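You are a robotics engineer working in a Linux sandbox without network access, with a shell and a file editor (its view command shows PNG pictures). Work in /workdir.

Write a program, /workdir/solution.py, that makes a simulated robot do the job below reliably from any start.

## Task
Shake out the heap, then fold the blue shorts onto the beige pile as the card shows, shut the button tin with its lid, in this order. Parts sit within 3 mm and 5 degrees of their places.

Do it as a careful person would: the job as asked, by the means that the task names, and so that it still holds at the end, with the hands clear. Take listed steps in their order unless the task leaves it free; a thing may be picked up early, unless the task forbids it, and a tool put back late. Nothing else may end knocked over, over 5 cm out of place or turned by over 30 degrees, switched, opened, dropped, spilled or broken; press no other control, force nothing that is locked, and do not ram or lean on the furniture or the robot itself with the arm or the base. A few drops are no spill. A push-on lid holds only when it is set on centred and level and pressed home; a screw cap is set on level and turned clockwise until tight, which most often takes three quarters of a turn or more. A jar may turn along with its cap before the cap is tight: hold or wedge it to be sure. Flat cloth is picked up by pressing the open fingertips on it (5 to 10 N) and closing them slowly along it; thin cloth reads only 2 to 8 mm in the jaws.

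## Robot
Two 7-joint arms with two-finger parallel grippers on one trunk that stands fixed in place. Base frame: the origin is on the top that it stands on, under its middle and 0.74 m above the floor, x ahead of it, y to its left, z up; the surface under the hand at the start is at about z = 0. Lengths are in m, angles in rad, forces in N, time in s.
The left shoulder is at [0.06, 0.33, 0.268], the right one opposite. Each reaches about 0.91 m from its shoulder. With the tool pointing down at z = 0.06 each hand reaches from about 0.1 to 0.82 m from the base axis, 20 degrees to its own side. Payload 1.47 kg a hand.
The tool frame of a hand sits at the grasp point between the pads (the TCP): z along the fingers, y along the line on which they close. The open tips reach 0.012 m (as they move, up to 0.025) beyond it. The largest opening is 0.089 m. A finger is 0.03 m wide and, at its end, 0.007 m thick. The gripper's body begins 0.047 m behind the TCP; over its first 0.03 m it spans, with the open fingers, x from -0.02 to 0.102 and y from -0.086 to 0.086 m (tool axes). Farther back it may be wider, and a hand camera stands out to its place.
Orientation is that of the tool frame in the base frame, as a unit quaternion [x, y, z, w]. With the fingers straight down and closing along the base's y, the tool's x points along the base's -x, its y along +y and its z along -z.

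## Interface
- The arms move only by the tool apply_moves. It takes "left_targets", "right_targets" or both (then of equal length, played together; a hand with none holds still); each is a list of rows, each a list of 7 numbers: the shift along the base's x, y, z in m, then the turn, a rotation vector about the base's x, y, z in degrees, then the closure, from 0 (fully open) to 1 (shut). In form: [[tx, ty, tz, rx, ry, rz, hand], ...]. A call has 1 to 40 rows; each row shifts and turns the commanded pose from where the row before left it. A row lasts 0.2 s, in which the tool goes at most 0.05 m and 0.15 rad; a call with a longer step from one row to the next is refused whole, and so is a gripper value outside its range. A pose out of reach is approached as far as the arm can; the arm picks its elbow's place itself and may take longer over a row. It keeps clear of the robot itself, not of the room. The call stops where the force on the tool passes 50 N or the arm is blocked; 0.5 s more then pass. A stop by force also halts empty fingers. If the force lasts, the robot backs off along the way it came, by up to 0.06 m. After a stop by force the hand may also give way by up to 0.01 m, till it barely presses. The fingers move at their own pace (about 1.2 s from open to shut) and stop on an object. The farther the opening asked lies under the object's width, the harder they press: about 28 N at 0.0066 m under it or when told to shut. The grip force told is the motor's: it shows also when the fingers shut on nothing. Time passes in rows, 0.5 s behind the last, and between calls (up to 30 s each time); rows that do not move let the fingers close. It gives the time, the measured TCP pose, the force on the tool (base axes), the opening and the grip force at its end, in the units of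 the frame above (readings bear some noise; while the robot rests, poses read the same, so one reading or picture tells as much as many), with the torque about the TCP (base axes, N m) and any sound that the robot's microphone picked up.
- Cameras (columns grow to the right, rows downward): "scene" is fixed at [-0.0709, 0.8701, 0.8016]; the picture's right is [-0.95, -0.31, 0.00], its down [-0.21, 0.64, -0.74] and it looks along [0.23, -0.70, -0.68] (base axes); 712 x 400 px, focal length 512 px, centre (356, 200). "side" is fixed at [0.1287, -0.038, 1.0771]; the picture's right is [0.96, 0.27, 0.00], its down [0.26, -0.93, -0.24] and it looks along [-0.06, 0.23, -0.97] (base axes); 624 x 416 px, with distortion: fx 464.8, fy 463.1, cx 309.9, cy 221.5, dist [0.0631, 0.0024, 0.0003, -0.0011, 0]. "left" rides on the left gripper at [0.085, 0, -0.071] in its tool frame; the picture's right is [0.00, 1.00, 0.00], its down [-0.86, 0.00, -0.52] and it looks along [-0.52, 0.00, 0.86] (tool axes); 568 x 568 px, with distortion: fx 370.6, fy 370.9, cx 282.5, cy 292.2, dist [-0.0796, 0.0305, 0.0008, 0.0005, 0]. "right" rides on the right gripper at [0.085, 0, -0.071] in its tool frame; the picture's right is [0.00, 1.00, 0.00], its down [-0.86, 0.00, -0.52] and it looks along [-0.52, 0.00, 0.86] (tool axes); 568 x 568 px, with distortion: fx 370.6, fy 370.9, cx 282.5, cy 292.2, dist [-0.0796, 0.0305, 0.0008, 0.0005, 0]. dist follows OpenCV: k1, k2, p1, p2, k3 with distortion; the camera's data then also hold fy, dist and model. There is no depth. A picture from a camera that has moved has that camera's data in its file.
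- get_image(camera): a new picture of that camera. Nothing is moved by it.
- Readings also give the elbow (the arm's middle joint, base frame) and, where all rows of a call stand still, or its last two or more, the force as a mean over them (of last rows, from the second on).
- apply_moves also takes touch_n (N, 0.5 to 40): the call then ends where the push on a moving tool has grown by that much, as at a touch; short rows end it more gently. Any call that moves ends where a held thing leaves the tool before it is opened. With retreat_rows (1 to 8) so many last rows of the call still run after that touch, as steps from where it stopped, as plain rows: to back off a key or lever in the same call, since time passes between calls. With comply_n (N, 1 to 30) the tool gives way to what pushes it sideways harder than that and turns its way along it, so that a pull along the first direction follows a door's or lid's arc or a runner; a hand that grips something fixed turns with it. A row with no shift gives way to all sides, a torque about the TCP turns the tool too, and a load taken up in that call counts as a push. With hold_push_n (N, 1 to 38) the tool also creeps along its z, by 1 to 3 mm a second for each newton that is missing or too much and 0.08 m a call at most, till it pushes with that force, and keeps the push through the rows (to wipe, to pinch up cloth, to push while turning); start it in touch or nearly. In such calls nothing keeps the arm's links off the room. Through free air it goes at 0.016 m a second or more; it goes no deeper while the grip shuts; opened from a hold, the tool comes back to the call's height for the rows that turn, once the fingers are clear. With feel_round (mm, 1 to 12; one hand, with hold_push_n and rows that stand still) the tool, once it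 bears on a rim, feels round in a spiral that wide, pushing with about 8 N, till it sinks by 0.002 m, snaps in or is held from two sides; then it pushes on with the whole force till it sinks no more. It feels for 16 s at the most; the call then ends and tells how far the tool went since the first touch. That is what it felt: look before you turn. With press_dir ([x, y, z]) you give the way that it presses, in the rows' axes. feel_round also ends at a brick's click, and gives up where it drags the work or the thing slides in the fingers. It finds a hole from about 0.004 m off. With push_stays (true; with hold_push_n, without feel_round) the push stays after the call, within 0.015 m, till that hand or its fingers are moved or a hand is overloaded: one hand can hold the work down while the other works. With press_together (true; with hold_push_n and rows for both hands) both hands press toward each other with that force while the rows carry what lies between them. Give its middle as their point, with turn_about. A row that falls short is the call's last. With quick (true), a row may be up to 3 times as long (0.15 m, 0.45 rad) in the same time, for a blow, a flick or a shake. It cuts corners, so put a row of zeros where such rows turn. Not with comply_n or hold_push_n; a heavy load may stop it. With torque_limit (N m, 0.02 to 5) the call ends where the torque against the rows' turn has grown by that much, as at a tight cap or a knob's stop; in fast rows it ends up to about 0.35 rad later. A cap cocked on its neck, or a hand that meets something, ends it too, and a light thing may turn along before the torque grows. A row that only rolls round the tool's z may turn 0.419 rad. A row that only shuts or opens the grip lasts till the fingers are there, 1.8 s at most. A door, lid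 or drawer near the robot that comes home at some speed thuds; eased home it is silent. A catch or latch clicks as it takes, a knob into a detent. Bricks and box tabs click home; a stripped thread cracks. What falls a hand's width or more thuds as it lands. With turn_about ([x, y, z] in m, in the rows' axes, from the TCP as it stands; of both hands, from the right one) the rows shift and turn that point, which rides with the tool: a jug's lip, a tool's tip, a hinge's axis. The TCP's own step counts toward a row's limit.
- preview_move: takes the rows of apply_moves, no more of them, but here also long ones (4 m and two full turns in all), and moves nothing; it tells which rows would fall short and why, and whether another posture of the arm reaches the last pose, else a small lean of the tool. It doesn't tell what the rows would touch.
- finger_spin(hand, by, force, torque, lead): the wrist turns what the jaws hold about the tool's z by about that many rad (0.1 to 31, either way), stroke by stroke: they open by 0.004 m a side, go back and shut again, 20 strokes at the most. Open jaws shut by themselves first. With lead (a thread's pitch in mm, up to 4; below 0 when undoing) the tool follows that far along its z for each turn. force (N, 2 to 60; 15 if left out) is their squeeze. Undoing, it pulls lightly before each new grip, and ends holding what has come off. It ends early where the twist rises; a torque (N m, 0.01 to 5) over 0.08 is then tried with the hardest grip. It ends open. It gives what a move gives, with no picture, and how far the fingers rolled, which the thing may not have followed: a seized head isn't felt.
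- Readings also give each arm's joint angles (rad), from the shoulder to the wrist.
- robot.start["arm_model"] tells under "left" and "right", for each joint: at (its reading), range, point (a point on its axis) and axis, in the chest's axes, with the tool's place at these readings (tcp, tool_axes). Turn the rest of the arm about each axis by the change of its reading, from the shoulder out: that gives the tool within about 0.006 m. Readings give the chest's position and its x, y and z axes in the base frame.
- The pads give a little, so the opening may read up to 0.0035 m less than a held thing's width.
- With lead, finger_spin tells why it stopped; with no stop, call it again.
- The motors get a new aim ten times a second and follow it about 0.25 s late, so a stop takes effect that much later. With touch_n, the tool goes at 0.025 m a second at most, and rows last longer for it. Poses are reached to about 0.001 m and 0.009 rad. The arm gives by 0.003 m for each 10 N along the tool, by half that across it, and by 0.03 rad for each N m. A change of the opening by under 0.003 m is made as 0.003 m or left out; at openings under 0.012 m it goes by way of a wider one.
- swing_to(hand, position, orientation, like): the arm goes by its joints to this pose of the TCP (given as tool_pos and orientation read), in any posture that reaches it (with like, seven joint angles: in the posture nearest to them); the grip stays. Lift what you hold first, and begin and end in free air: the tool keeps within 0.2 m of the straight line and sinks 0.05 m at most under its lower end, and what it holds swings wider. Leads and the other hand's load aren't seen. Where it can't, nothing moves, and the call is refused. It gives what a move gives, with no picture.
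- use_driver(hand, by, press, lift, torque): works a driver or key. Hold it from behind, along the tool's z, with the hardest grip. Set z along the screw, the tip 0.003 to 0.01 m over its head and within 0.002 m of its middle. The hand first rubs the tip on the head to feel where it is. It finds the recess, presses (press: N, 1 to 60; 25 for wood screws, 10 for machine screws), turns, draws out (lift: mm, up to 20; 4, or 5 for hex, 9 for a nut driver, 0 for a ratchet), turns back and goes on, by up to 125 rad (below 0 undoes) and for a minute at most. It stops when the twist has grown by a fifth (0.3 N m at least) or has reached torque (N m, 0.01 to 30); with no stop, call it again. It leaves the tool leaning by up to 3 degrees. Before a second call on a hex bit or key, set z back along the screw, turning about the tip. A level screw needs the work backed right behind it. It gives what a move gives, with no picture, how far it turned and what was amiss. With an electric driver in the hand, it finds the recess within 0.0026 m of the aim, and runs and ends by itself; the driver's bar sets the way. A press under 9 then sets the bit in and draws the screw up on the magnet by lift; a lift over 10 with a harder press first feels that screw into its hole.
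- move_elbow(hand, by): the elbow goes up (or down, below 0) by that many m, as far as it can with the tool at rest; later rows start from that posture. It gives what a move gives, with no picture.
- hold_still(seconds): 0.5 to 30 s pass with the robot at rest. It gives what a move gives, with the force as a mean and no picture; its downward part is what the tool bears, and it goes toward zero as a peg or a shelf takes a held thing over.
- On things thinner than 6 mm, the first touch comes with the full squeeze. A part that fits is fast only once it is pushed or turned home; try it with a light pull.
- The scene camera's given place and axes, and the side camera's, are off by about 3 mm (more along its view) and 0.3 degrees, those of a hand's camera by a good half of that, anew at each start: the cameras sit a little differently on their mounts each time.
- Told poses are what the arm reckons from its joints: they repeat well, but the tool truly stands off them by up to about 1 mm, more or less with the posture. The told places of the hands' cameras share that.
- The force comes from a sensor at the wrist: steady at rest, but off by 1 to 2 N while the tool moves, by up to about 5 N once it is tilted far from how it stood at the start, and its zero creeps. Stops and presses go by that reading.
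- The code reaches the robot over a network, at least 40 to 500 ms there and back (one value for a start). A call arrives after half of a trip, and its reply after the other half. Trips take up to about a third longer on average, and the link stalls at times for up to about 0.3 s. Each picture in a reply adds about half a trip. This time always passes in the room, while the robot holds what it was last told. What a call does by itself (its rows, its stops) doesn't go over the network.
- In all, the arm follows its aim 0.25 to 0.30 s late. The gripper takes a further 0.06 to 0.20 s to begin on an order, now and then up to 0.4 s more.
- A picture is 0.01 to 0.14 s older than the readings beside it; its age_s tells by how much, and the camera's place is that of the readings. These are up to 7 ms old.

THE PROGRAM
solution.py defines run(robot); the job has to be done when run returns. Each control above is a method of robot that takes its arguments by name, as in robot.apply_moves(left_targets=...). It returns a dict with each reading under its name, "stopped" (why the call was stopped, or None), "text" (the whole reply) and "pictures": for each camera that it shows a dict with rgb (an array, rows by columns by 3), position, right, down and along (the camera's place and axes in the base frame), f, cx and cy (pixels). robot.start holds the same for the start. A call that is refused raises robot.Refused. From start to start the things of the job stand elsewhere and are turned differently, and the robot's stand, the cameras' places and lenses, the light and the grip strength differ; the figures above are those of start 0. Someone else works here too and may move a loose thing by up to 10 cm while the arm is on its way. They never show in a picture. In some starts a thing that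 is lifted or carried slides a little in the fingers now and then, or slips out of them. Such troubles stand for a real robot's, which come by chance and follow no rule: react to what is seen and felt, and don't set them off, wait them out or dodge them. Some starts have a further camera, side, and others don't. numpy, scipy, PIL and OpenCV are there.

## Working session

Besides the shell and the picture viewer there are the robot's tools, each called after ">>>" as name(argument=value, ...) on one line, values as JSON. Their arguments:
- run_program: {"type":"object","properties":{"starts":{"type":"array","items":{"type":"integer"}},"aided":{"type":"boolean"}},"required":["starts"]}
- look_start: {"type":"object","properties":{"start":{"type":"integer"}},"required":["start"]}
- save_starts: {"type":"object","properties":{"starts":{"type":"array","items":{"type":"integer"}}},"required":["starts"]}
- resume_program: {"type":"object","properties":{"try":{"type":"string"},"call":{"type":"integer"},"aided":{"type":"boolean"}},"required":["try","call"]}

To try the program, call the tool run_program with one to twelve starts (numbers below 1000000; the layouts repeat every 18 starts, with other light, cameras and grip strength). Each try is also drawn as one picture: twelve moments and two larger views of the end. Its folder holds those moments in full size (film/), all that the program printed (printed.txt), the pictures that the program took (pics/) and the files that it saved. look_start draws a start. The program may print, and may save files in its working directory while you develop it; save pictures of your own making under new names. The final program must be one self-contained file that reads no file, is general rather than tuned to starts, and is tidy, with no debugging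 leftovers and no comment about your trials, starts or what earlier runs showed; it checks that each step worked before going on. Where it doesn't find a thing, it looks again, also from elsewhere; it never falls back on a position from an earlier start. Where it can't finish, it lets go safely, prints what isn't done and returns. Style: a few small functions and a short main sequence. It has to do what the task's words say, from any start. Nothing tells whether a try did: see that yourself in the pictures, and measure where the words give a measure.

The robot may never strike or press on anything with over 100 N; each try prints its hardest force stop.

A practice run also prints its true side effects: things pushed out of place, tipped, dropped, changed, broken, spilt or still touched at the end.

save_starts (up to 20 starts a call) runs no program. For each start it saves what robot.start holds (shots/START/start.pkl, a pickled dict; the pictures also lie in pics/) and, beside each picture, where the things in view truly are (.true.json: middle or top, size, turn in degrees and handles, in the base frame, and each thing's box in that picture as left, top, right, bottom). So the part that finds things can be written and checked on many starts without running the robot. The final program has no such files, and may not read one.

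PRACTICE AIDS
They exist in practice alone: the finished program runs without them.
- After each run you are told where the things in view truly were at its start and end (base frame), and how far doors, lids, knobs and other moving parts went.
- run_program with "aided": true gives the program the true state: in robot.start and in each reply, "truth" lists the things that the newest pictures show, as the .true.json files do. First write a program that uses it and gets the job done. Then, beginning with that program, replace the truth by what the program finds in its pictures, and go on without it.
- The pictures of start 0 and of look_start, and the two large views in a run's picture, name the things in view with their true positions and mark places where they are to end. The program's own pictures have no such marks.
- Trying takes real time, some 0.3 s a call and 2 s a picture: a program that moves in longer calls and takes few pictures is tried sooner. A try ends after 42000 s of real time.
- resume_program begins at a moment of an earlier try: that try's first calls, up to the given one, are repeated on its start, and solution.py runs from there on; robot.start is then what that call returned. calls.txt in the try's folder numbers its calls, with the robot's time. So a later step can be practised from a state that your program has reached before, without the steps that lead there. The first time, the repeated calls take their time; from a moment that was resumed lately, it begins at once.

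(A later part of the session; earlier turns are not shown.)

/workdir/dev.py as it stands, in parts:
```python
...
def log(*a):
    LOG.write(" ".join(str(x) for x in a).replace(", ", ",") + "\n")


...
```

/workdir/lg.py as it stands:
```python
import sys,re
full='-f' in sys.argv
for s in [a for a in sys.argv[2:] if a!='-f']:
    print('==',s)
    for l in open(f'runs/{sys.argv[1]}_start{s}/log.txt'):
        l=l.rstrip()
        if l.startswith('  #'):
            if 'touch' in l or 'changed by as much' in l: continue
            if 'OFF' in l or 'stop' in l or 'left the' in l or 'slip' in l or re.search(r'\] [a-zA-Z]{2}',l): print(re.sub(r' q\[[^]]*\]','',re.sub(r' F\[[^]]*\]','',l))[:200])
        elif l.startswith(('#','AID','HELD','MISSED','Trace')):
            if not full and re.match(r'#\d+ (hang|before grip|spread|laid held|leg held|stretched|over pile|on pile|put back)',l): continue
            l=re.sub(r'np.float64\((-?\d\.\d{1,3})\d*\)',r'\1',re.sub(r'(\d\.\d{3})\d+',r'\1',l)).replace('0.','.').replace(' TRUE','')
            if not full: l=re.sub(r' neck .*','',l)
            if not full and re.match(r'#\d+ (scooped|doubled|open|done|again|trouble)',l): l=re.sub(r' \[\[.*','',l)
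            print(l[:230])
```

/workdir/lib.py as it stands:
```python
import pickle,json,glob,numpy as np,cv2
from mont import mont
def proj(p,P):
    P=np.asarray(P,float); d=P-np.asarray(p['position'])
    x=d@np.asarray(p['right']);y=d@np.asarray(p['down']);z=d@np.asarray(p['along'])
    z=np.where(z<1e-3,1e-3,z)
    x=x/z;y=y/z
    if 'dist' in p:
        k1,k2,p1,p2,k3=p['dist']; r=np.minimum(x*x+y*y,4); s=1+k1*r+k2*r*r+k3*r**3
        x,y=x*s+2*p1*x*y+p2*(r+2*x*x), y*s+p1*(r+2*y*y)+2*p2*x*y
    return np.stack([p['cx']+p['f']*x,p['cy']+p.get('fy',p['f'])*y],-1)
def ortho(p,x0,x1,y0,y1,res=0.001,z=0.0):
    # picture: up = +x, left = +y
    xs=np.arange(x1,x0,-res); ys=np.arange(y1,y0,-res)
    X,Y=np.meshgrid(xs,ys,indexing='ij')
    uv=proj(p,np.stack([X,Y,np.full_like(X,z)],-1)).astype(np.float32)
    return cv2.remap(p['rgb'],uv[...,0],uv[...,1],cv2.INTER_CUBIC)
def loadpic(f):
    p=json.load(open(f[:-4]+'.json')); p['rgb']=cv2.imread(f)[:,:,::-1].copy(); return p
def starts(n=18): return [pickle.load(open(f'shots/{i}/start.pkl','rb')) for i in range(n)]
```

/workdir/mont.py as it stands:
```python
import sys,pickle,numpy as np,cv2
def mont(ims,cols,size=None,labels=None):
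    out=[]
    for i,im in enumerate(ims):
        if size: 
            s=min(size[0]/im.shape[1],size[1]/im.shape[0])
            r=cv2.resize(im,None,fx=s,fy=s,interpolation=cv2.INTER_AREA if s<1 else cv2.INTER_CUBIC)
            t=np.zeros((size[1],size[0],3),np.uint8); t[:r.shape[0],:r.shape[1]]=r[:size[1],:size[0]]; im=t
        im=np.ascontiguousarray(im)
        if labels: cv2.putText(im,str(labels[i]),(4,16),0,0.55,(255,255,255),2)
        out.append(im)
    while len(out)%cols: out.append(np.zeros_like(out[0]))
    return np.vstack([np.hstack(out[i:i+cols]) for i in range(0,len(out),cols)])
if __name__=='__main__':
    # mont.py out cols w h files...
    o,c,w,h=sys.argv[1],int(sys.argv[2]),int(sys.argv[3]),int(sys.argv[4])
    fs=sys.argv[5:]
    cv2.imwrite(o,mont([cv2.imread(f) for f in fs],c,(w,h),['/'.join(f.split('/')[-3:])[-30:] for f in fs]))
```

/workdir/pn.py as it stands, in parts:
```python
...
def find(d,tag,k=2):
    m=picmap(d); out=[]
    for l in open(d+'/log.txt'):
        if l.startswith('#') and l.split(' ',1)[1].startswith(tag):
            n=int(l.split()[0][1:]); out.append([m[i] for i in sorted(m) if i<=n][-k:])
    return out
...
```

```bash
cd /workdir; python3 lg.py 018 6 8 9 11 13 17; cat pn.py; cat dual.py
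```

```text
== 6
  #11 t25.0 r434 | r [0.186,0.202,0.028] w6.9 OFF [0.001,0.001,-0.02] 0.01
#25 tip [.431,.045,.049] [[.39,.123,.425],[.436,.049,.047],[.306,.021,.183],[.386,.069,.477]]
#29 gripped [.431,.044,.176] w2.8 [[.391,.121,.527],[.432,.062,.171],[.305,.02,.287],[.387,.068,.58]]
#45 tip [.347,.043,.062] [[.343,.05,.058],[.344,.067,.688],[.351,.067,.259],[.43,-.038,.085]]
#49 gripped [.346,.042,.174] w3.2 [[.341,.062,.139],[.344,.067,.78],[.348,.07,.351],[.435,-.036,.176]]
#58 open origin [.213,-.008] angle -9.9 fit=.968 waist=.361 good=True
#62 open origin [.212,-.006] angle -9.9 fit=.976 waist=.349 good=True
  #66 t137.9 r3689 | l [0.207,-0.18,0.033] w8.7 OFF [-0.0,-0.002,-0.011] 0.01 | r [0.426,-0.28,0.064] w2.8 OFF [0.003,0.001,-0.01] 0.01
#75 trouble the shorts are not seen
Traceback (most recent call last):
== 8
  #11 t19.3 r391 | l [0.308,0.161,0.029] w2.8 OFF [0.0,-0.0,-0.019] 0.01
#29 tip [.429,-.004,.09] [[.434,.004,.086],[.376,.064,.693],[.413,.125,.302],[.314,-.055,.109]]
#33 gripped [.43,-.004,.177] w3.2 [[.431,-.011,.161],[.374,.064,.756],[.411,.129,.365],[.315,-.043,.17]]
#42 open origin [.177,-.07] angle 1.6 fit=.958 waist=.360 good=True
#46 open origin [.175,-.068] angle 1.6 fit=.960 waist=.352 good=True
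  #50 t90.7 r2505 | l [0.207,-0.241,0.038] w8.8 | r [0.438,-0.299,0.066] w2.4 OFF [0.001,0.0,-0.008] 0.01
#58 doubled origin [.182,-.066] angle 5.7 fit=.890
#63 scooped {'right': 'S1','left': 'S1'} at [.408,.139] w4.0
MISSED S1 bottom H .03 top H .061
  #67 t116.7 r3346 | l [0.407,0.148,0.029] w7.2 OFF [0.0,0.0,-0.009] 0.01
#70 scooped {'right': 'S1','left': 'S3'} at [.407,.144] w5.2
MISSED S3 bottom H .026 top H .054
  #75 t129.8 r3863 | l [0.418,0.153,0.113] w7.6 OFF [-0.006,-0.002,-0.009] 0.01
#77 scooped {'right': 'S1','left': 'X1'} at [.423,.156] w7.6
HELD X1 bottom H .07 top H .09
#92 done pile [.201,-.523] 3.5
== 9
  #11 t19.1 r369 | l [0.309,0.165,0.028] w8.0 OFF [0.0,-0.0,-0.02] 0.01
#29 tip [.424,.05,.076] [[.426,.04,.072],[.384,.032,.713],[.368,.132,.292],[.351,-.07,.097]]
#33 gripped [.425,.05,.176] w2.6 [[.425,.04,.155],[.384,.032,.789],[.364,.134,.368],[.337,-.066,.174]]
#42 open origin [.201,-.075] angle -2.3 fit=.939 waist=.350 good=True
#46 open origin [.195,-.072] angle -3.7 fit=.924 waist=.344 good=True
  #49 t74.3 r2044 | l [0.208,-0.253,0.056] w41.9 OFF [-0.001,-0.008,0.012] 0.03 | r [0.435,-0.303,0.074] w39.0
  #50 t80.0 r2231 | l [0.21,-0.237,0.047] w5.8 OFF [0.001,0.008,0.003] 0.03 | r [0.438,-0.302,0.066] w9.3 OFF [0.003,0.0,-0.008] 0.01
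#58 doubled origin [.211,-.079] angle 1.1 fit=.944
  #60 t99.6 r2765 | l [0.455,0.175,0.03] w7.7 OFF [0.002,-0.004,-0.008] 0.00 | r [0.459,-0.045,0.032] w9.6
#63 scooped {'right': 'X0','left': 'X2'} at [.453,.172] w6.7
HELD X2 bottom H .077 top H .08
#78 done pile [.154,-.494] -7.0
== 11
  #11 t21.1 r448 | l [0.31,0.162,0.029] w2.7 OFF [0.0,0.0,-0.019] 0.01
#29 tip [.417,-.013,.091] [[.425,-.011,.088],[.385,.07,.694],[.432,.109,.301],[.293,-.04,.109]]
#33 gripped [.418,-.013,.177] w3.6 [[.418,-.021,.163],[.386,.07,.755],[.43,.113,.363],[.299,-.038,.17]]
#42 open origin [.187,-.012] angle -.3 fit=.955 waist=.356 good=True
#46 open origin [.184,-.009] angle .0 fit=.944 waist=.350 good=True
  #50 t92.0 r2425 | l [0.208,-0.178,0.044] w3.6 OFF [-0.001,-0.0,-0.03] 0.01 | r [0.44,-0.258,0.063] w2.4 OFF [0.002,0.002,-0.011] 0.01
#58 doubled origin [.195,-.012] angle 3.6 fit=.963
#63 scooped {'right': 'S1','left': 'S2'} at [.426,.209] w4.5
HELD S2 bottom H .096 top H .063
#78 done pile [.197,-.491] 8.25
== 13
  #11 t23.7 r436 | r [0.258,-0.044,0.029] w3.7 OFF [0.001,0.0,-0.029] 0.00
#27 tip [.356,-.074,.038] [[.333,.136,.047],[.364,.088,.675],[.323,-.027,.245],[.459,.112,.067]]
AID tip [.333,.136,.047]
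#31 gripped [.334,.136,.178] w1.5 [[.328,.14,.179],[.364,.088,.793],[.325,-.031,.364],[.453,.115,.185]]
#47 tip [.349,-.029,.068] [[.348,.053,.697],[.344,-.024,.066],[.483,.066,.106],[.274,.104,.326]]
#51 gripped [.348,-.029,.174] w1.9 [[.347,.053,.785],[.348,-.037,.17],[.479,.066,.194],[.271,.103,.415]]
#60 open origin [.199,.059] angle -4.7 fit=.941 waist=.367 good=True
#64 open origin [.197,.058] angle -4.1 fit=.950 waist=.364 good=True
  #68 t136.1 r3517 | l [0.21,-0.118,0.038] w3.1 | r [0.437,-0.182,0.066] w5.6 OFF [0.001,0.001,-0.008] 0.01
  #69 t137.8 r3564 | l [0.211,-0.07,0.158] w3.1 OFF [-0.023,-0.287,0.114] 0.23 | r [0.438,-0.13,0.158] w0.0 OFF [-0.029,-0.378,0.114] 0.28 stopped in row 4 (right hand): the held thing left the tool; 
#70 trouble the cloth is not in the fingers
Traceback (most recent call last):
== 17
  #11 t28.0 r680 | l [0.309,0.158,0.028] w8.3 OFF [0.002,-0.001,-0.02] 0.01
#29 tip [.434,-.001,.094] [[.438,.002,.09],[.369,.067,.693],[.361,.154,.308],[.323,-.051,.109]]
#33 gripped [.435,.0,.177] w2.6 [[.434,-.002,.171],[.369,.066,.752],[.362,.156,.368],[.325,-.037,.167]]
#42 open origin [.193,-.024] angle -2.3 fit=.958 waist=.356 good=True
#46 open origin [.193,-.025] angle -2.3 fit=.952 waist=.354 good=True
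#58 doubled origin [.203,-.032] angle .9 fit=.953
  #60 t137.6 r3445 | l [0.446,0.184,0.03] w5.0 OFF [0.002,0.0,-0.008] 0.01 | r [0.448,0.017,0.029] w7.6
#63 scooped {'right': 'S1','left': 'S3'} at [.444,.179] w4.0
HELD S3 bottom H .045 top H .094
#78 done pile [.197,-.479] .0
# pn.py run start tag [k]: picture files taken at the call before the log line with this tag
import sys,re,glob
def calls(d):
    return [l.split()[-1] for l in open(d+'/calls.txt')]
def picmap(d):
    fs=sorted(f for f in glob.glob(d+'/pics/*.png') if not f.split('/')[-1].startswith('000'))
    idx=[i+1 for i,c in enumerate(calls(d)) if c=='get_image']
    return dict(zip(idx[-len(fs):],fs))
def find(d,tag,k=2):
    m=picmap(d); out=[]
    for l in open(d+'/log.txt'):
        if l.startswith('#') and l.split(' ',1)[1].startswith(tag):
            n=int(l.split()[0][1:]); out.append([m[i] for i in sorted(m) if i<=n][-k:])
    return out
if __name__=='__main__':
    k=int(sys.argv[3])
    for s in sys.argv[4:]:
        for fs in find(f'runs/{sys.argv[1]}_start{s}',sys.argv[2],k): print(','.join(fs))
# dual.py box res cols  left.png,right.png ... : stitched ortho
from lib import *
import sys
def view(fs,box,res,z=0.005):
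    x0,x1,y0,y1=box
    xs=np.arange(x1,x0,-res); ys=np.arange(y1,y0,-res); X,Y=np.meshgrid(xs,ys,indexing='ij')
    o=None;best=np.full(X.shape,9.)
    for f in fs:
        p=loadpic(f); im=ortho(p,x0,x1,y0,y1,res,z).astype(np.float32)
        uv=proj(p,np.stack([X,Y,np.full_like(X,z)],-1)); x=(uv[...,0]-p['cx'])/p['f']; y=(uv[...,1]-p['cy'])/p['f']
        d=np.hypot(X-p['position'][0],Y-p['position'][1])+(~(((abs(x)<.34)|(y<.12))&(y<.68)&(abs(x)<.74)&(y>-.76)))*2
        m=im[...,2]>im[...,0]
        if m.any(): im*=115/np.median(im[m])
        if o is None:o=im.copy()
        o[d<best]=im[d<best]; best=np.minimum(best,d)
    g=np.log(o.mean(2)+5); d=cv2.GaussianBlur(g,(0,0),0.0007/res)-cv2.GaussianBlur(g,(0,0),0.005/res)
    o=o*np.exp(np.clip(d,-0.15,0.15)*2*(o[...,2]>o[...,0]))[...,None]
    o=np.ascontiguousarray(np.clip(o,0,255).astype(np.uint8)[...,::-1])
    for x in np.arange(np.ceil(x0*20)/20,x1,0.05):
        for y in np.arange(np.ceil(y0*20)/20,y1,0.05): cv2.circle(o,(int((y1-y)/res),int((x1-x)/res)),1,(255,255,255),-1)
    for x in np.arange(np.ceil(x0*10)/10,x1,0.1): cv2.putText(o,'%.1f'%x,(2,int((x1-x)/res)+4),0,0.4,(255,255,255))
    for y in np.arange(np.ceil(y0*10)/10,y1,0.1): cv2.putText(o,'%.1f'%y,(int((y1-y)/res)-10,o.shape[0]-4),0,0.4,(255,255,255))
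    return o
if __name__=='__main__':
    box=eval(sys.argv[1]); res=float(sys.argv[2]); cols=int(sys.argv[3]); fs=sys.argv[4:]
    cv2.imwrite('v/a.png',mont([view(f.split(','),box,res) for f in fs],cols,None,[f.split(',')[0][5:].replace('pics/','') for f in fs]))
```

```bash
cd /workdir; cat > fin.py <<'E'
# fin.py RUN starts : final overhead views in the pile's frame, with the pile outline
import sys,re,numpy as np,cv2
from lib import *
from pn import find
OUT=np.array([[0,0],[0,0.19],[0.04,0.19],[0.075,0.205],[0.075,0.30],[0.24,0.29],[0.27,0.278],[0.27,0]])
def pview(f,o,a,z=0.058,res=0.0009,box=(-0.05,0.33,-0.05,0.35),outline=OUT):
    p=loadpic(f); a=np.radians(a); A=np.array([[np.cos(a),np.sin(a)],[-np.sin(a),np.cos(a)]])
    U,V=np.meshgrid(np.arange(box[1],box[0],-res),np.arange(box[3],box[2],-res),indexing='ij')
    XY=o+np.stack([U,V],-1)@A
    uv=proj(p,np.dstack([XY,np.full(U.shape,z)])).astype(np.float32)
    im=cv2.remap(p['rgb'],uv[...,0],uv[...,1],cv2.INTER_CUBIC).astype(np.float32)
    m=im[...,2]>im[...,0]
    if m.any(): im*=115/np.median(im[m])
    g=np.log(np.maximum(im.mean(2),0)+5); d=cv2.GaussianBlur(g,(0,0),0.0007/res)-cv2.GaussianBlur(g,(0,0),0.005/res)
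    im=im*np.exp(np.clip(d,-0.15,0.15)*2*m)[...,None]
    im=np.ascontiguousarray(np.clip(im,0,255).astype(np.uint8)[...,::-1])
    cv2.polylines(im,[np.stack([(box[3]-outline[:,1])/res,(box[1]-outline[:,0])/res],1).astype(np.int32)],True,(0,255,255),1)
    return im
if __name__=='__main__':
    ims=[];lab=[]
    for s in sys.argv[2:]:
        d=f'runs/{sys.argv[1]}_start{s}'
        L=[l for l in open(d+'/log.txt') if re.match(r'#\d+ done pile',l)]
        for l,fs in zip(L,find(d,'done',3)):
            m=re.search(r'pile (\[.*?\]) (\S+)',l)
            ims.append(pview(fs[0],np.array(eval(m[1])),float(m[2]))); lab.append(s)
    cv2.imwrite('v/a.png',mont(ims,4,None,lab))
E
python3 fin.py 018 0 1 2 4 8 9 11 17
```

```text
(no output)
```

View /workdir/v/a.png

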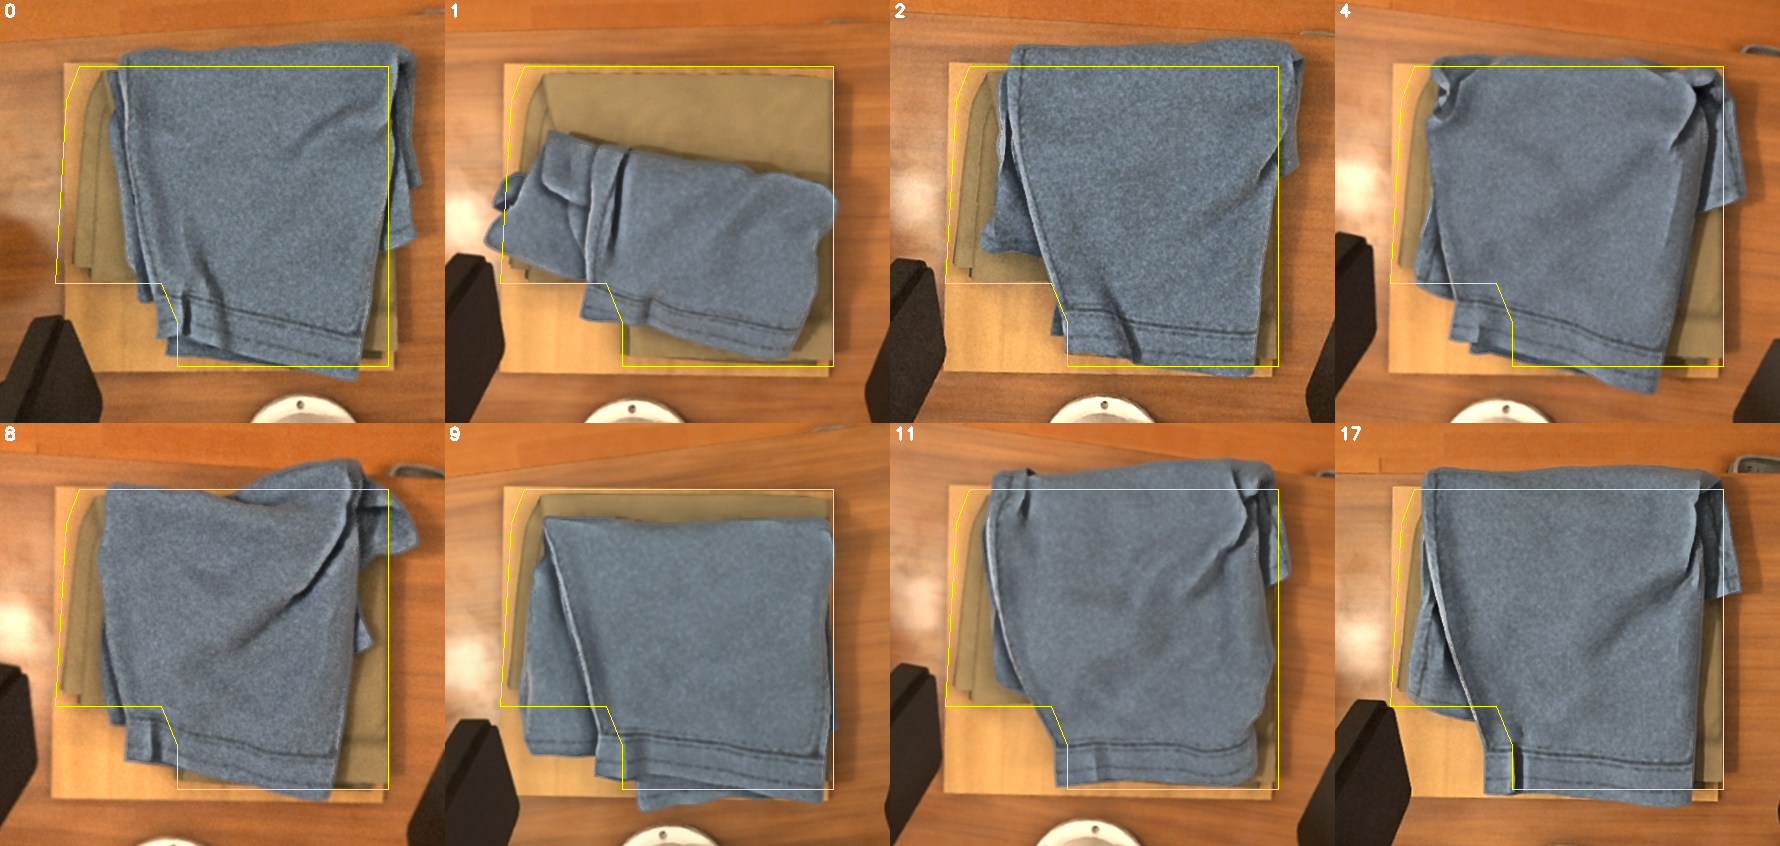

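```bash
cd /workdir; python3 dual.py "(0.13,0.54,-0.42,0.40)" 0.0014 3 $(for s in 0 1 2 4 6 8 9 11 17; do python3 pn.py 018 open 2 $s | tail -1; done)
```

```text
(no output)
```

View /workdir/v/a.png

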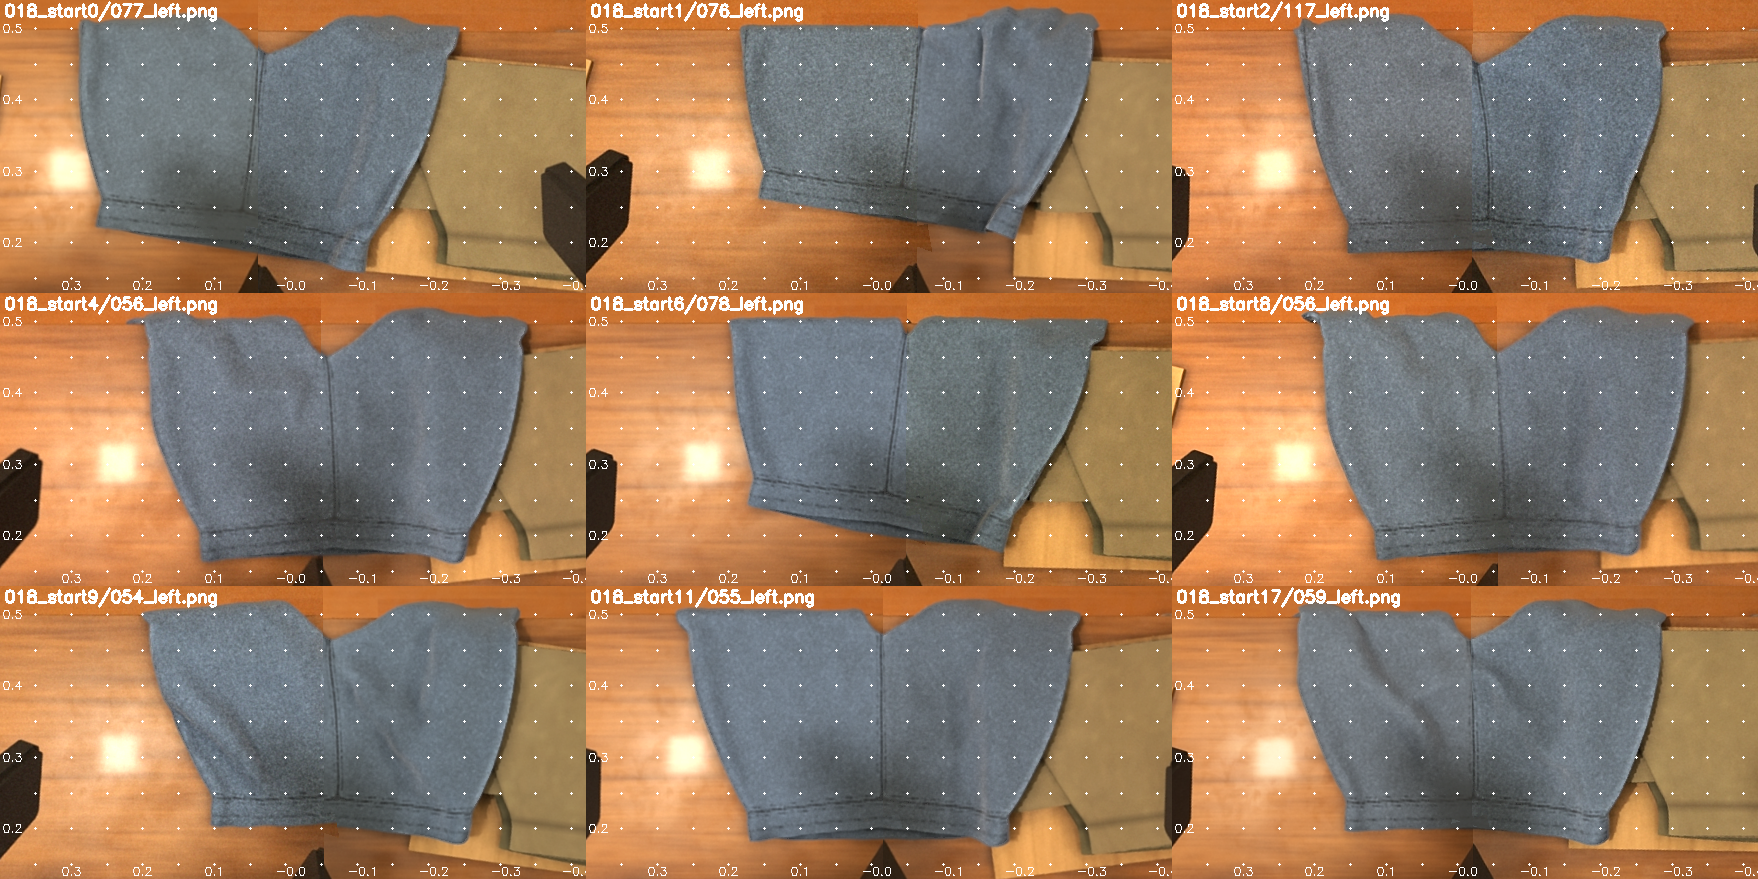

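```bash
cd /workdir; cat > tr.py <<'E'
import sys,re,numpy as np
tags=sys.argv[2].split(',')
for s in sys.argv[3:]:
    print('==',s)
    for l in open(f'runs/{sys.argv[1]}_start{s}/log.txt'):
        for t in tags:
            if re.match(r'#\d+ '+t,l) and 'TRUE' in l:
                m=re.search(r'TRUE (\[\[.*?\]\]) neck (\[.*?\])',l); T=np.array(eval(m[1])+[eval(m[2])])
                print(f'{t:10s}',' | '.join('%4d %4d %4d'%tuple(np.round(p*1000)) for p in T))
E
python3 tr.py 018 "spread,laid held,open,leg held,doubled" 0 1 6 2 4 9 11 17
```

```text
== 0
spread      328 -249  638 |  332  329  593 |  286  258  223 |  305 -120  193 |  312   65  192
laid held   604 -248   88 |  606  328   42 |  215  260    7 |  169 -110   40 |  186   67    2
open        604 -249   88 |  513  271 -175 |  222  263    7 |  170 -108   40 |  188   68    2
open        512 -234 -119 |  502  269 -175 |  222  263    7 |  171 -108   40 |  188   68    2
leg held    561  237 -179 |  492  274 -174 |  220  242    5 |  231  224   32 |  199  106   23
doubled     541  228 -191 |  490  274 -175 |  222  242    5 |  234  275   23 |  200  107   24
== 1
spread      330 -345  602 |  334  232  609 |  305  146  210 |  297 -232  196 |  315  -49  184
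laid held   605 -314   52 |  608  201   58 |  234  144    5 |  205 -216   49 |  219  -51    2
open        605 -314   52 |  525  166 -237 |  262  156    7 |  214 -200   50 |  232  -39    2
open        497 -317 -116 |  511  167 -238 |  262  156    7 |  216 -198   52 |  232  -39    2
leg held    550   40 -185 |  514  168 -239 |  263  152    9 |  266  131   43 |  235  -12   23
doubled     531   27 -208 |  507  168 -239 |  264  153    8 |  285  173   23 |  235  -12   23
== 6
spread      325 -334  587 |  329  215  639 |  405  141  195 |  322 -216  162 |  350  -38  155
laid held   599 -335   38 |  606  216   89 |  221  169    5 |  177 -190   42 |  184  -24    2
open        599 -334   38 |  501  172 -226 |  244  173    6 |  181 -183   38 |  197  -17    2
open        515 -353 -122 |  496  174 -226 |  245  172    6 |  188 -178   43 |  199  -18    2
leg held    583  151 -171 |  495  177 -228 |  245  172    6 |  243  145   44 |  207    9   22
== 2
spread      330 -263  582 |  330  252  626 |  278  143  195 |  326 -223  213 |  330  -44  182
laid held   604 -264   33 |  606  252   76 |  181  151    9 |  188 -212   40 |  189  -43    2
open        603 -264   32 |  519  212 -158 |  186  155    9 |  188 -211   41 |  189  -40    2
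open        492 -279 -106 |  522  212 -158 |  186  155   10 |  190 -210   43 |  189  -40    2
leg held    565  157 -132 |  519  216 -158 |  187  154   11 |  204  116   23 |  187  -24   19
doubled     563  153 -134 |  514  215 -159 |  187  155    8 |  199  145   26 |  187  -24   19
== 4
spread      328 -342  622 |  350  241  565 |  312  104  168 |  305 -263  205 |  339  -90  165
laid held   603 -311   74 |  585  225   24 |  167  116    8 |  180 -251   26 |  173  -79    2
open        603 -311   73 |  507  205  -91 |  167  116    8 |  180 -251   26 |  173  -79    2
open        515 -312 -142 |  509  205  -91 |  167  116    8 |  180 -250   30 |  173  -79    2
leg held    571   55  -61 |  502  209  -90 |  167  110    8 |  182   86   30 |  169  -61   17
doubled     581  114  -94 |  500  209  -91 |  167  112    7 |  173  123   18 |  170  -57   18
== 9
spread      330 -342  622 |  338  218  581 |  316   99  165 |  278 -261  209 |  332  -97  171
laid held   605 -342   72 |  608  219   30 |  203   95    3 |  193 -251   35 |  209  -95    1
open        605 -343   72 |  513  170 -146 |  205   98    3 |  193 -250   35 |  209  -94    1
open        491 -316 -136 |  509  170 -146 |  205   98    3 |  196 -250   39 |  210  -94    1
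leg held    566  170 -169 |  501  183 -150 |  205   98    3 |  226   66   22 |  210  -65   22
doubled     544  175 -178 |  494  181 -151 |  205   99    2 |  233  105   35 |  210  -65   22
== 11
spread      330 -276  624 |  354  252  570 |  335  138  164 |  300 -222  193 |  352  -55  146
laid held   605 -308   74 |  619  264   21 |  175  165   12 |  185 -187   33 |  181  -25    2
open        606 -308   74 |  523  272 -146 |  183  171   12 |  185 -187   34 |  183  -22    2
open        519 -274 -149 |  515  272 -147 |  183  171   13 |  186 -187   35 |  183  -22    2
leg held    569  182 -110 |  516  273 -147 |  183  168   11 |  189  141   26 |  182   -9   15
doubled     563  190 -118 |  512  272 -147 |  182  170    8 |  180  164   25 |  182  -10   14
== 17
spread      330 -287  620 |  347  274  563 |  338  150  162 |  297 -211  181 |  356  -44  146
laid held   605 -288   71 |  589  285   20 |  198  153    3 |  188 -204   25 |  198  -38    2
open        605 -288   71 |  509  240 -118 |  202  157    4 |  188 -204   25 |  199  -37    2
open        506 -285 -125 |  508  240 -118 |  202  157    4 |  190 -204   26 |  199  -37    2
leg held    590  155 -120 |  497  237 -123 |  202  151    9 |  207  124   32 |  195  -21   18
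doubled     573  177 -141 |  494  235 -125 |  202  154    5 |  202  154   26 |  195  -22   17
```

```bash
cd /workdir; python3 dual.py "(0.13,0.54,-0.13,0.37)" 0.0011 4 $(for s in 0 1 2 4 8 9 11 17; do python3 pn.py 018 doubled 2 $s | tail -1; done)
```

```text
(no output)
```

View /workdir/v/a.png

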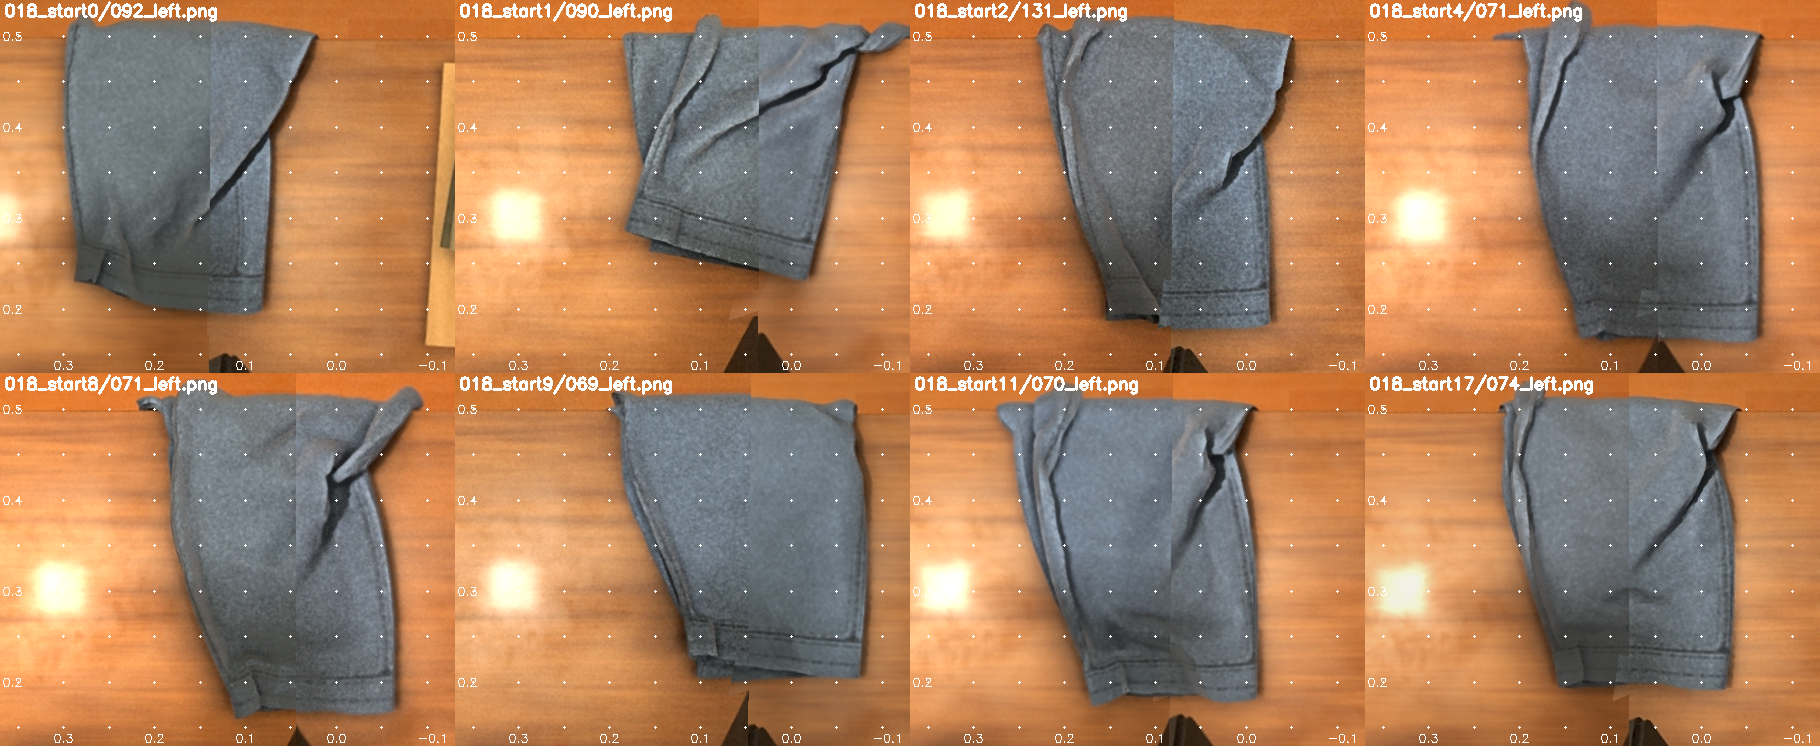

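```bash
cd /workdir; cat > t2.py <<'E'
import numpy as np,glob,cv2,json,re
from lib import *
ims=[]
for s,(c,yaw,c2,yaw2) in {0:((0.309,-0.264),86,(0.304,-0.259),83),17:((0.332,-0.325),90,(0.326,-0.319),88)}.items():
    f=sorted(glob.glob(f'runs/018_start{s}/pics/*right.png'))[1]; p=loadpic(f); print(f,p['position'])
    im=cv2.resize(p['rgb'],None,fx=2.4,fy=2.4,interpolation=cv2.INTER_CUBIC)[...,::-1].copy()
    for cc,y,z,col in((c,yaw,0.04,(0,255,255)),(c,yaw,0.024,(0,255,0)),(c2,yaw2,0.008,(255,0,255))):
        a=np.radians(y); A=np.array([[np.cos(a),np.sin(a)],[-np.sin(a),np.cos(a)]])
        P=np.array(cc)+np.array([[1,1],[1,-1],[-1,-1],[-1,1]])*[0.1585,0.139]@A
        uv=(proj(p,np.c_[P,np.full(4,z)])+0.5)*2.4
        cv2.polylines(im,[uv.astype(np.int32)],True,col,1)
    x0,y0=(uv.min(0)-70).astype(int); ims.append(im[max(y0,0):max(y0,0)+800,max(x0,0):max(x0,0)+850])
cv2.imwrite('v/a.png',mont(ims,2,(850,800)))
E
python3 t2.py; grep -h -o '{"name": "folded shorts[^}]*}' shots/*/pics/*.true.json | head -4;  grep -h -o '{"name": "linen board[^}]*}' shots/*/pics/*.true.json | head -2
```

```text
runs/018_start0/pics/005_right.png [0.3604, -0.3593, 0.4649]
runs/018_start17/pics/005_right.png [0.361, -0.3608, 0.465]
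{"name": "folded shorts", "centre": [0.314, -0.268, 0.032], "size": [0.317, 0.278, 0.016], "yaw": 88.0, "tilt": 0, "foot_top_z": [0.024, 0.04]}
{"name": "folded shorts", "centre": [0.308, -0.263, 0.016], "size": [0.317, 0.278, 0.016], "yaw": 85.0, "tilt": 0, "foot_top_z": [0.008, 0.024]}
{"name": "folded shorts", "centre": [0.314, -0.268, 0.032], "size": [0.317, 0.278, 0.016], "yaw": 88.0, "tilt": 0, "foot_top_z": [0.024, 0.04], "box": [-12, -3, 97, 95]}
{"name": "folded shorts", "centre": [0.308, -0.263, 0.016], "size": [0.317, 0.278, 0.016], "yaw": 85.0, "tilt": 0, "foot_top_z": [0.008, 0.024], "box": [79, -3, 107, 90]}
{"name": "linen board", "centre": [0.309, -0.266, 0.004], "size": [0.33, 0.31, 0.008], "yaw": 86.0, "tilt": 0, "foot_top_z": [0.0, 0.008]}
{"name": "linen board", "centre": [0.309, -0.266, 0.004], "size": [0.33, 0.31, 0.008], "yaw": 86.0, "tilt": 0, "foot_top_z": [0.0, 0.008], "box": [-13, -4, 154, 117]}
```

View /workdir/v/a.png

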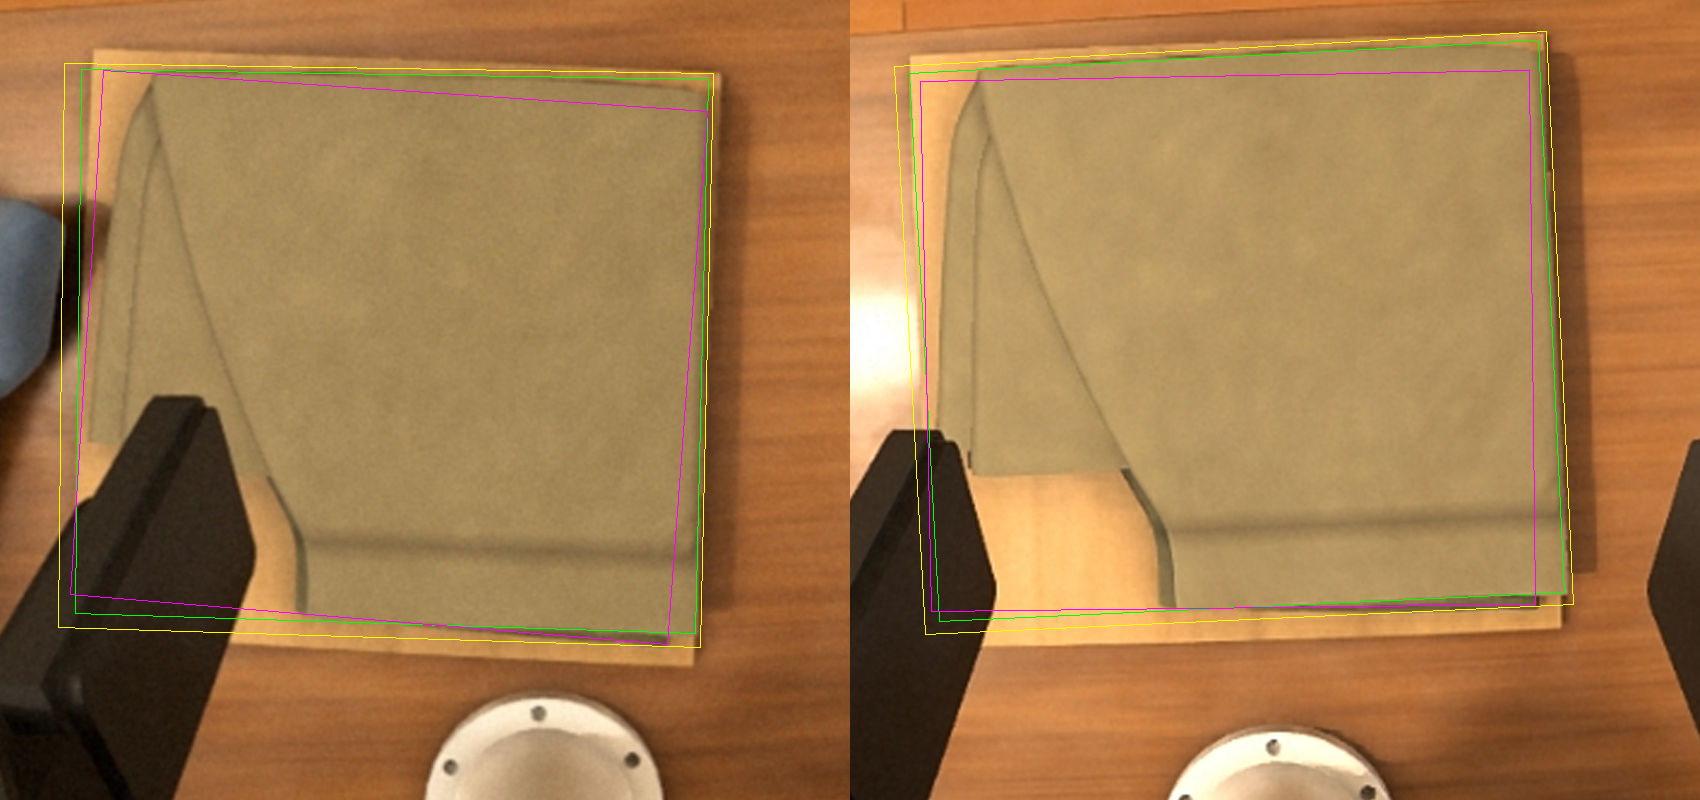

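```bash
cd /workdir; for s in 3 5; do grep -E "^  #" runs/018_start$s/log.txt | grep OFF | sed -n 2,4p | sed 's/ F\[[^]]*\]//g' | cut -c1-520; done; cat kin.py; python3 - <<'E'
import pickle
s=pickle.load(open('/workdir/shots/0/start.pkl','rb'))
for h in('left','right'):
    m=s['arm_model'][h]; print(h,[j['range'] for j in m['joints']] if 'joints' in m else m)
E
```

```text
  #50 t79.2 r2344 | l [0.335,0.195,0.661] w3.0 OFF [0.005,-0.048,0.041] 0.34 q[1.17,-0.35,-0.42,1.06,-0.15,2.01,2.1] | r [0.35,-0.169,0.476] w3.7 OFF [0.02,0.078,-0.144] 0.37 q[2.16,-0.37,-1.36,1.3,3.06,-1.65,-0.83] right hand out of reach,approached as far as the arm can: row 6 (row 6: joint 5,6 at its end (1 is at the shoulder); short by 0.034 m and 0.087 rad)
  #53 t80.6 r2387 | l [0.316,0.201,0.646] w3.0 OFF [-0.289,-0.073,0.576] 0.29 q[1.16,-0.33,-0.42,1.04,-0.12,2.13,2.12] | r [0.349,-0.17,0.476] w3.7 OFF [-0.256,0.108,0.406] 0.39 q[2.15,-0.37,-1.35,1.3,3.06,-1.65,-0.83] right hand out of reach,approached as far as the arm can: row 1 (row 1: joint 5,6 at its end (1 is at the shoulder); short by 0.023 m and 0.052 rad)
  #61 t92.4 r2759 | l [0.325,0.281,0.192] w88.8 OFF [0.013,0.015,0.052] 0.09 q[0.76,-1.3,-1.21,2.83,-0.38,1.06,1.88] | r [0.41,-0.053,0.621] w3.7 OFF [0.06,-0.103,-0.219] 0.63 q[3.08,-0.46,-1.4,0.61,2.26,-1.58,-0.88] right hand out of reach,approached as far as the arm can: row 6 (row 6: joint 1 at its end (1 is at the shoulder); short by 0.044 m and 0.105 rad)
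  #52 t100.5 r2853 | l [0.351,0.194,0.45] w3.3 OFF [0.001,-0.116,0.15] 0.09 q[1.22,-0.93,-0.65,2.11,-0.04,1.42,2.25] | r [0.348,-0.095,0.536] w3.3 OFF [-0.002,-0.001,-0.16] 0.11 q[2.62,-0.45,-1.49,0.97,3.0,-1.66,-0.61] right hand out of reach,approached as far as the arm can: row 7 (row 7: joint 6 at its end (1 is at the shoulder); short by 0.026 m and 0.0 rad)
  #53 t102.3 r2913 | l [0.343,0.208,0.388] w88.5 OFF [0.031,-0.059,0.248] 0.25 q[1.12,-1.08,-0.69,2.36,-0.09,1.29,2.22] | r [0.348,-0.07,0.59] w3.3 OFF [-0.002,-0.12,-0.25] 1.05 q[2.92,-0.36,-1.8,0.69,3.04,-1.66,-0.73] right hand out of reach,approached as far as the arm can: row 1 (row 1: joint 5,6 at its end (1 is at the shoulder); short by 0.008 m and 0.017 rad)
  #72 t136.4 r3729 | l [0.43,-0.015,0.232] w2.7 OFF [0.1,-0.232,-0.388] 1.04 q[2.06,-1.02,-1.5,2.5,-0.14,0.22,2.03] | r [0.346,-0.088,0.773] w3.3 OFF [0.016,0.191,0.153] 1.39 q[2.75,-0.25,-1.2,0.42,2.45,-1.37,-1.1] right hand out of reach,approached as far as the arm can: row 1 (row 1: the arm is stretched; short by 0.011 m and 0.07 rad)
import pickle,numpy as np
from scipy.spatial.transform import Rotation as Rot
from scipy.optimize import least_squares
from base import down
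S0=pickle.load(open('shots/0/start.pkl','rb')); M=S0['arm_model']; CH=np.array(S0['chest position'])
def fk(h,q,allp=False):
    m=M[h]; R=np.eye(3); t=np.zeros(3); pts=[]
    for i in range(7):
        p=np.array(m['point'][i]); pts.append(R@p+t+CH)
        Ri=Rot.from_rotvec(np.array(m['axis'][i])*(q[i]-m['at'][i])).as_matrix()
        t=t+R@(p-Ri@p); R=R@Ri
    pos=R@np.array(m['tcp'])+t+CH; Rt=R@np.array(m['tool_axes']).T
    return (pos,Rt,np.array(pts)) if allp else (pos,Rt)
def ik(h,pos,rot,q0,w=0.01):
    rg=np.array(M[h]['range']); q0=np.clip(np.array(q0,float),rg[:,0]+.01,rg[:,1]-.01)
    def f(q):
        p,R=fk(h,q); return np.r_[(p-pos)*5,Rot.from_matrix(R@rot.as_matrix().T).as_rotvec(),w*0.3*(q-q0),0.01*(q[2])]
    r=least_squares(f,q0,bounds=(rg[:,0],rg[:,1])); return r.x,np.linalg.norm(r.fun[:6])
left {'at': [-0.86691, -0.70215, 0.38293, 2.25339, 0.24312, 1.55509, 2.56947], 'range': [[-3.05433, 3.05433], [-2.02458, 2.05949], [-3.05433, 3.05433], [-0.05236, 3.15905], [-3.05433, 3.05433], [-1.65806, 3.10669], [-3.05433, 3.05433]], 'point': [[0.06, 0.33, 0.0], [0.06, 0.33, 0.0], [-0.0625, 0.1857, 0.2237], [-0.0235, 0.2014, 0.2552], [0.2755, 0.3719, 0.3246], [0.2755, 0.3719, 0.3246], [0.3393, 0.4131, 0.2276]], 'axis': [[0.0, 0.0, -1.0], [-0.7623, 0.6472, 0.0], [0.418, 0.4924, -0.7635], [-0.5225, 0.8178, 0.2413], [-0.8403, -0.5419, 0.0168], [-0.5419, 0.8404, 0.0007], [0.0012, 0.0, 1.0]], 'slides': [False, False, False, False, False, False, False], 'tcp': [0.3391, 0.4131, 0.0778], 'tool_axes': [[-1.0, -0.0007, 0.0012], [-0.0007, 1.0, 0.0], [-0.0012, 0.0, -1.0]]}
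right {'at': [0.76288, 0.05672, 0.07854, 1.60588, -0.00506, 1.47934, -2.30034], 'range': [[-3.05433, 3.05433], [-2.02458, 2.05949], [-3.05433, 3.05433], [-0.05236, 3.15905], [-3.05433, 3.05433], [-1.65806, 3.10669], [-3.05433, 3.05433]], 'point': [[0.06, -0.33, 0.0], [0.06, -0.33, 0.0], [0.072, -0.3185, 0.2926], [0.1069, -0.2794, 0.2896], [0.3391, -0.02, 0.3354], [0.3391, -0.02, 0.3354], [0.3898, 0.0366, 0.2384]], 'axis': [[0.0, 0.0, 1.0], [-0.6911, 0.7228, 0.0], [0.041, 0.0392, 0.9984], [-0.7455, 0.6665, 0.0044], [0.6634, 0.7427, -0.0915], [-0.7458, 0.6661, -0.0006], [0.0004, -0.0005, -1.0]], 'slides': [False, False, False, False, False, False, False], 'tcp': [0.3899, 0.0366, 0.0886], 'tool_axes': [[-1.0, -0.0004, -0.0004], [-0.0004, 1.0, -0.0005], [0.0004, -0.0005, -1.0]]}
```

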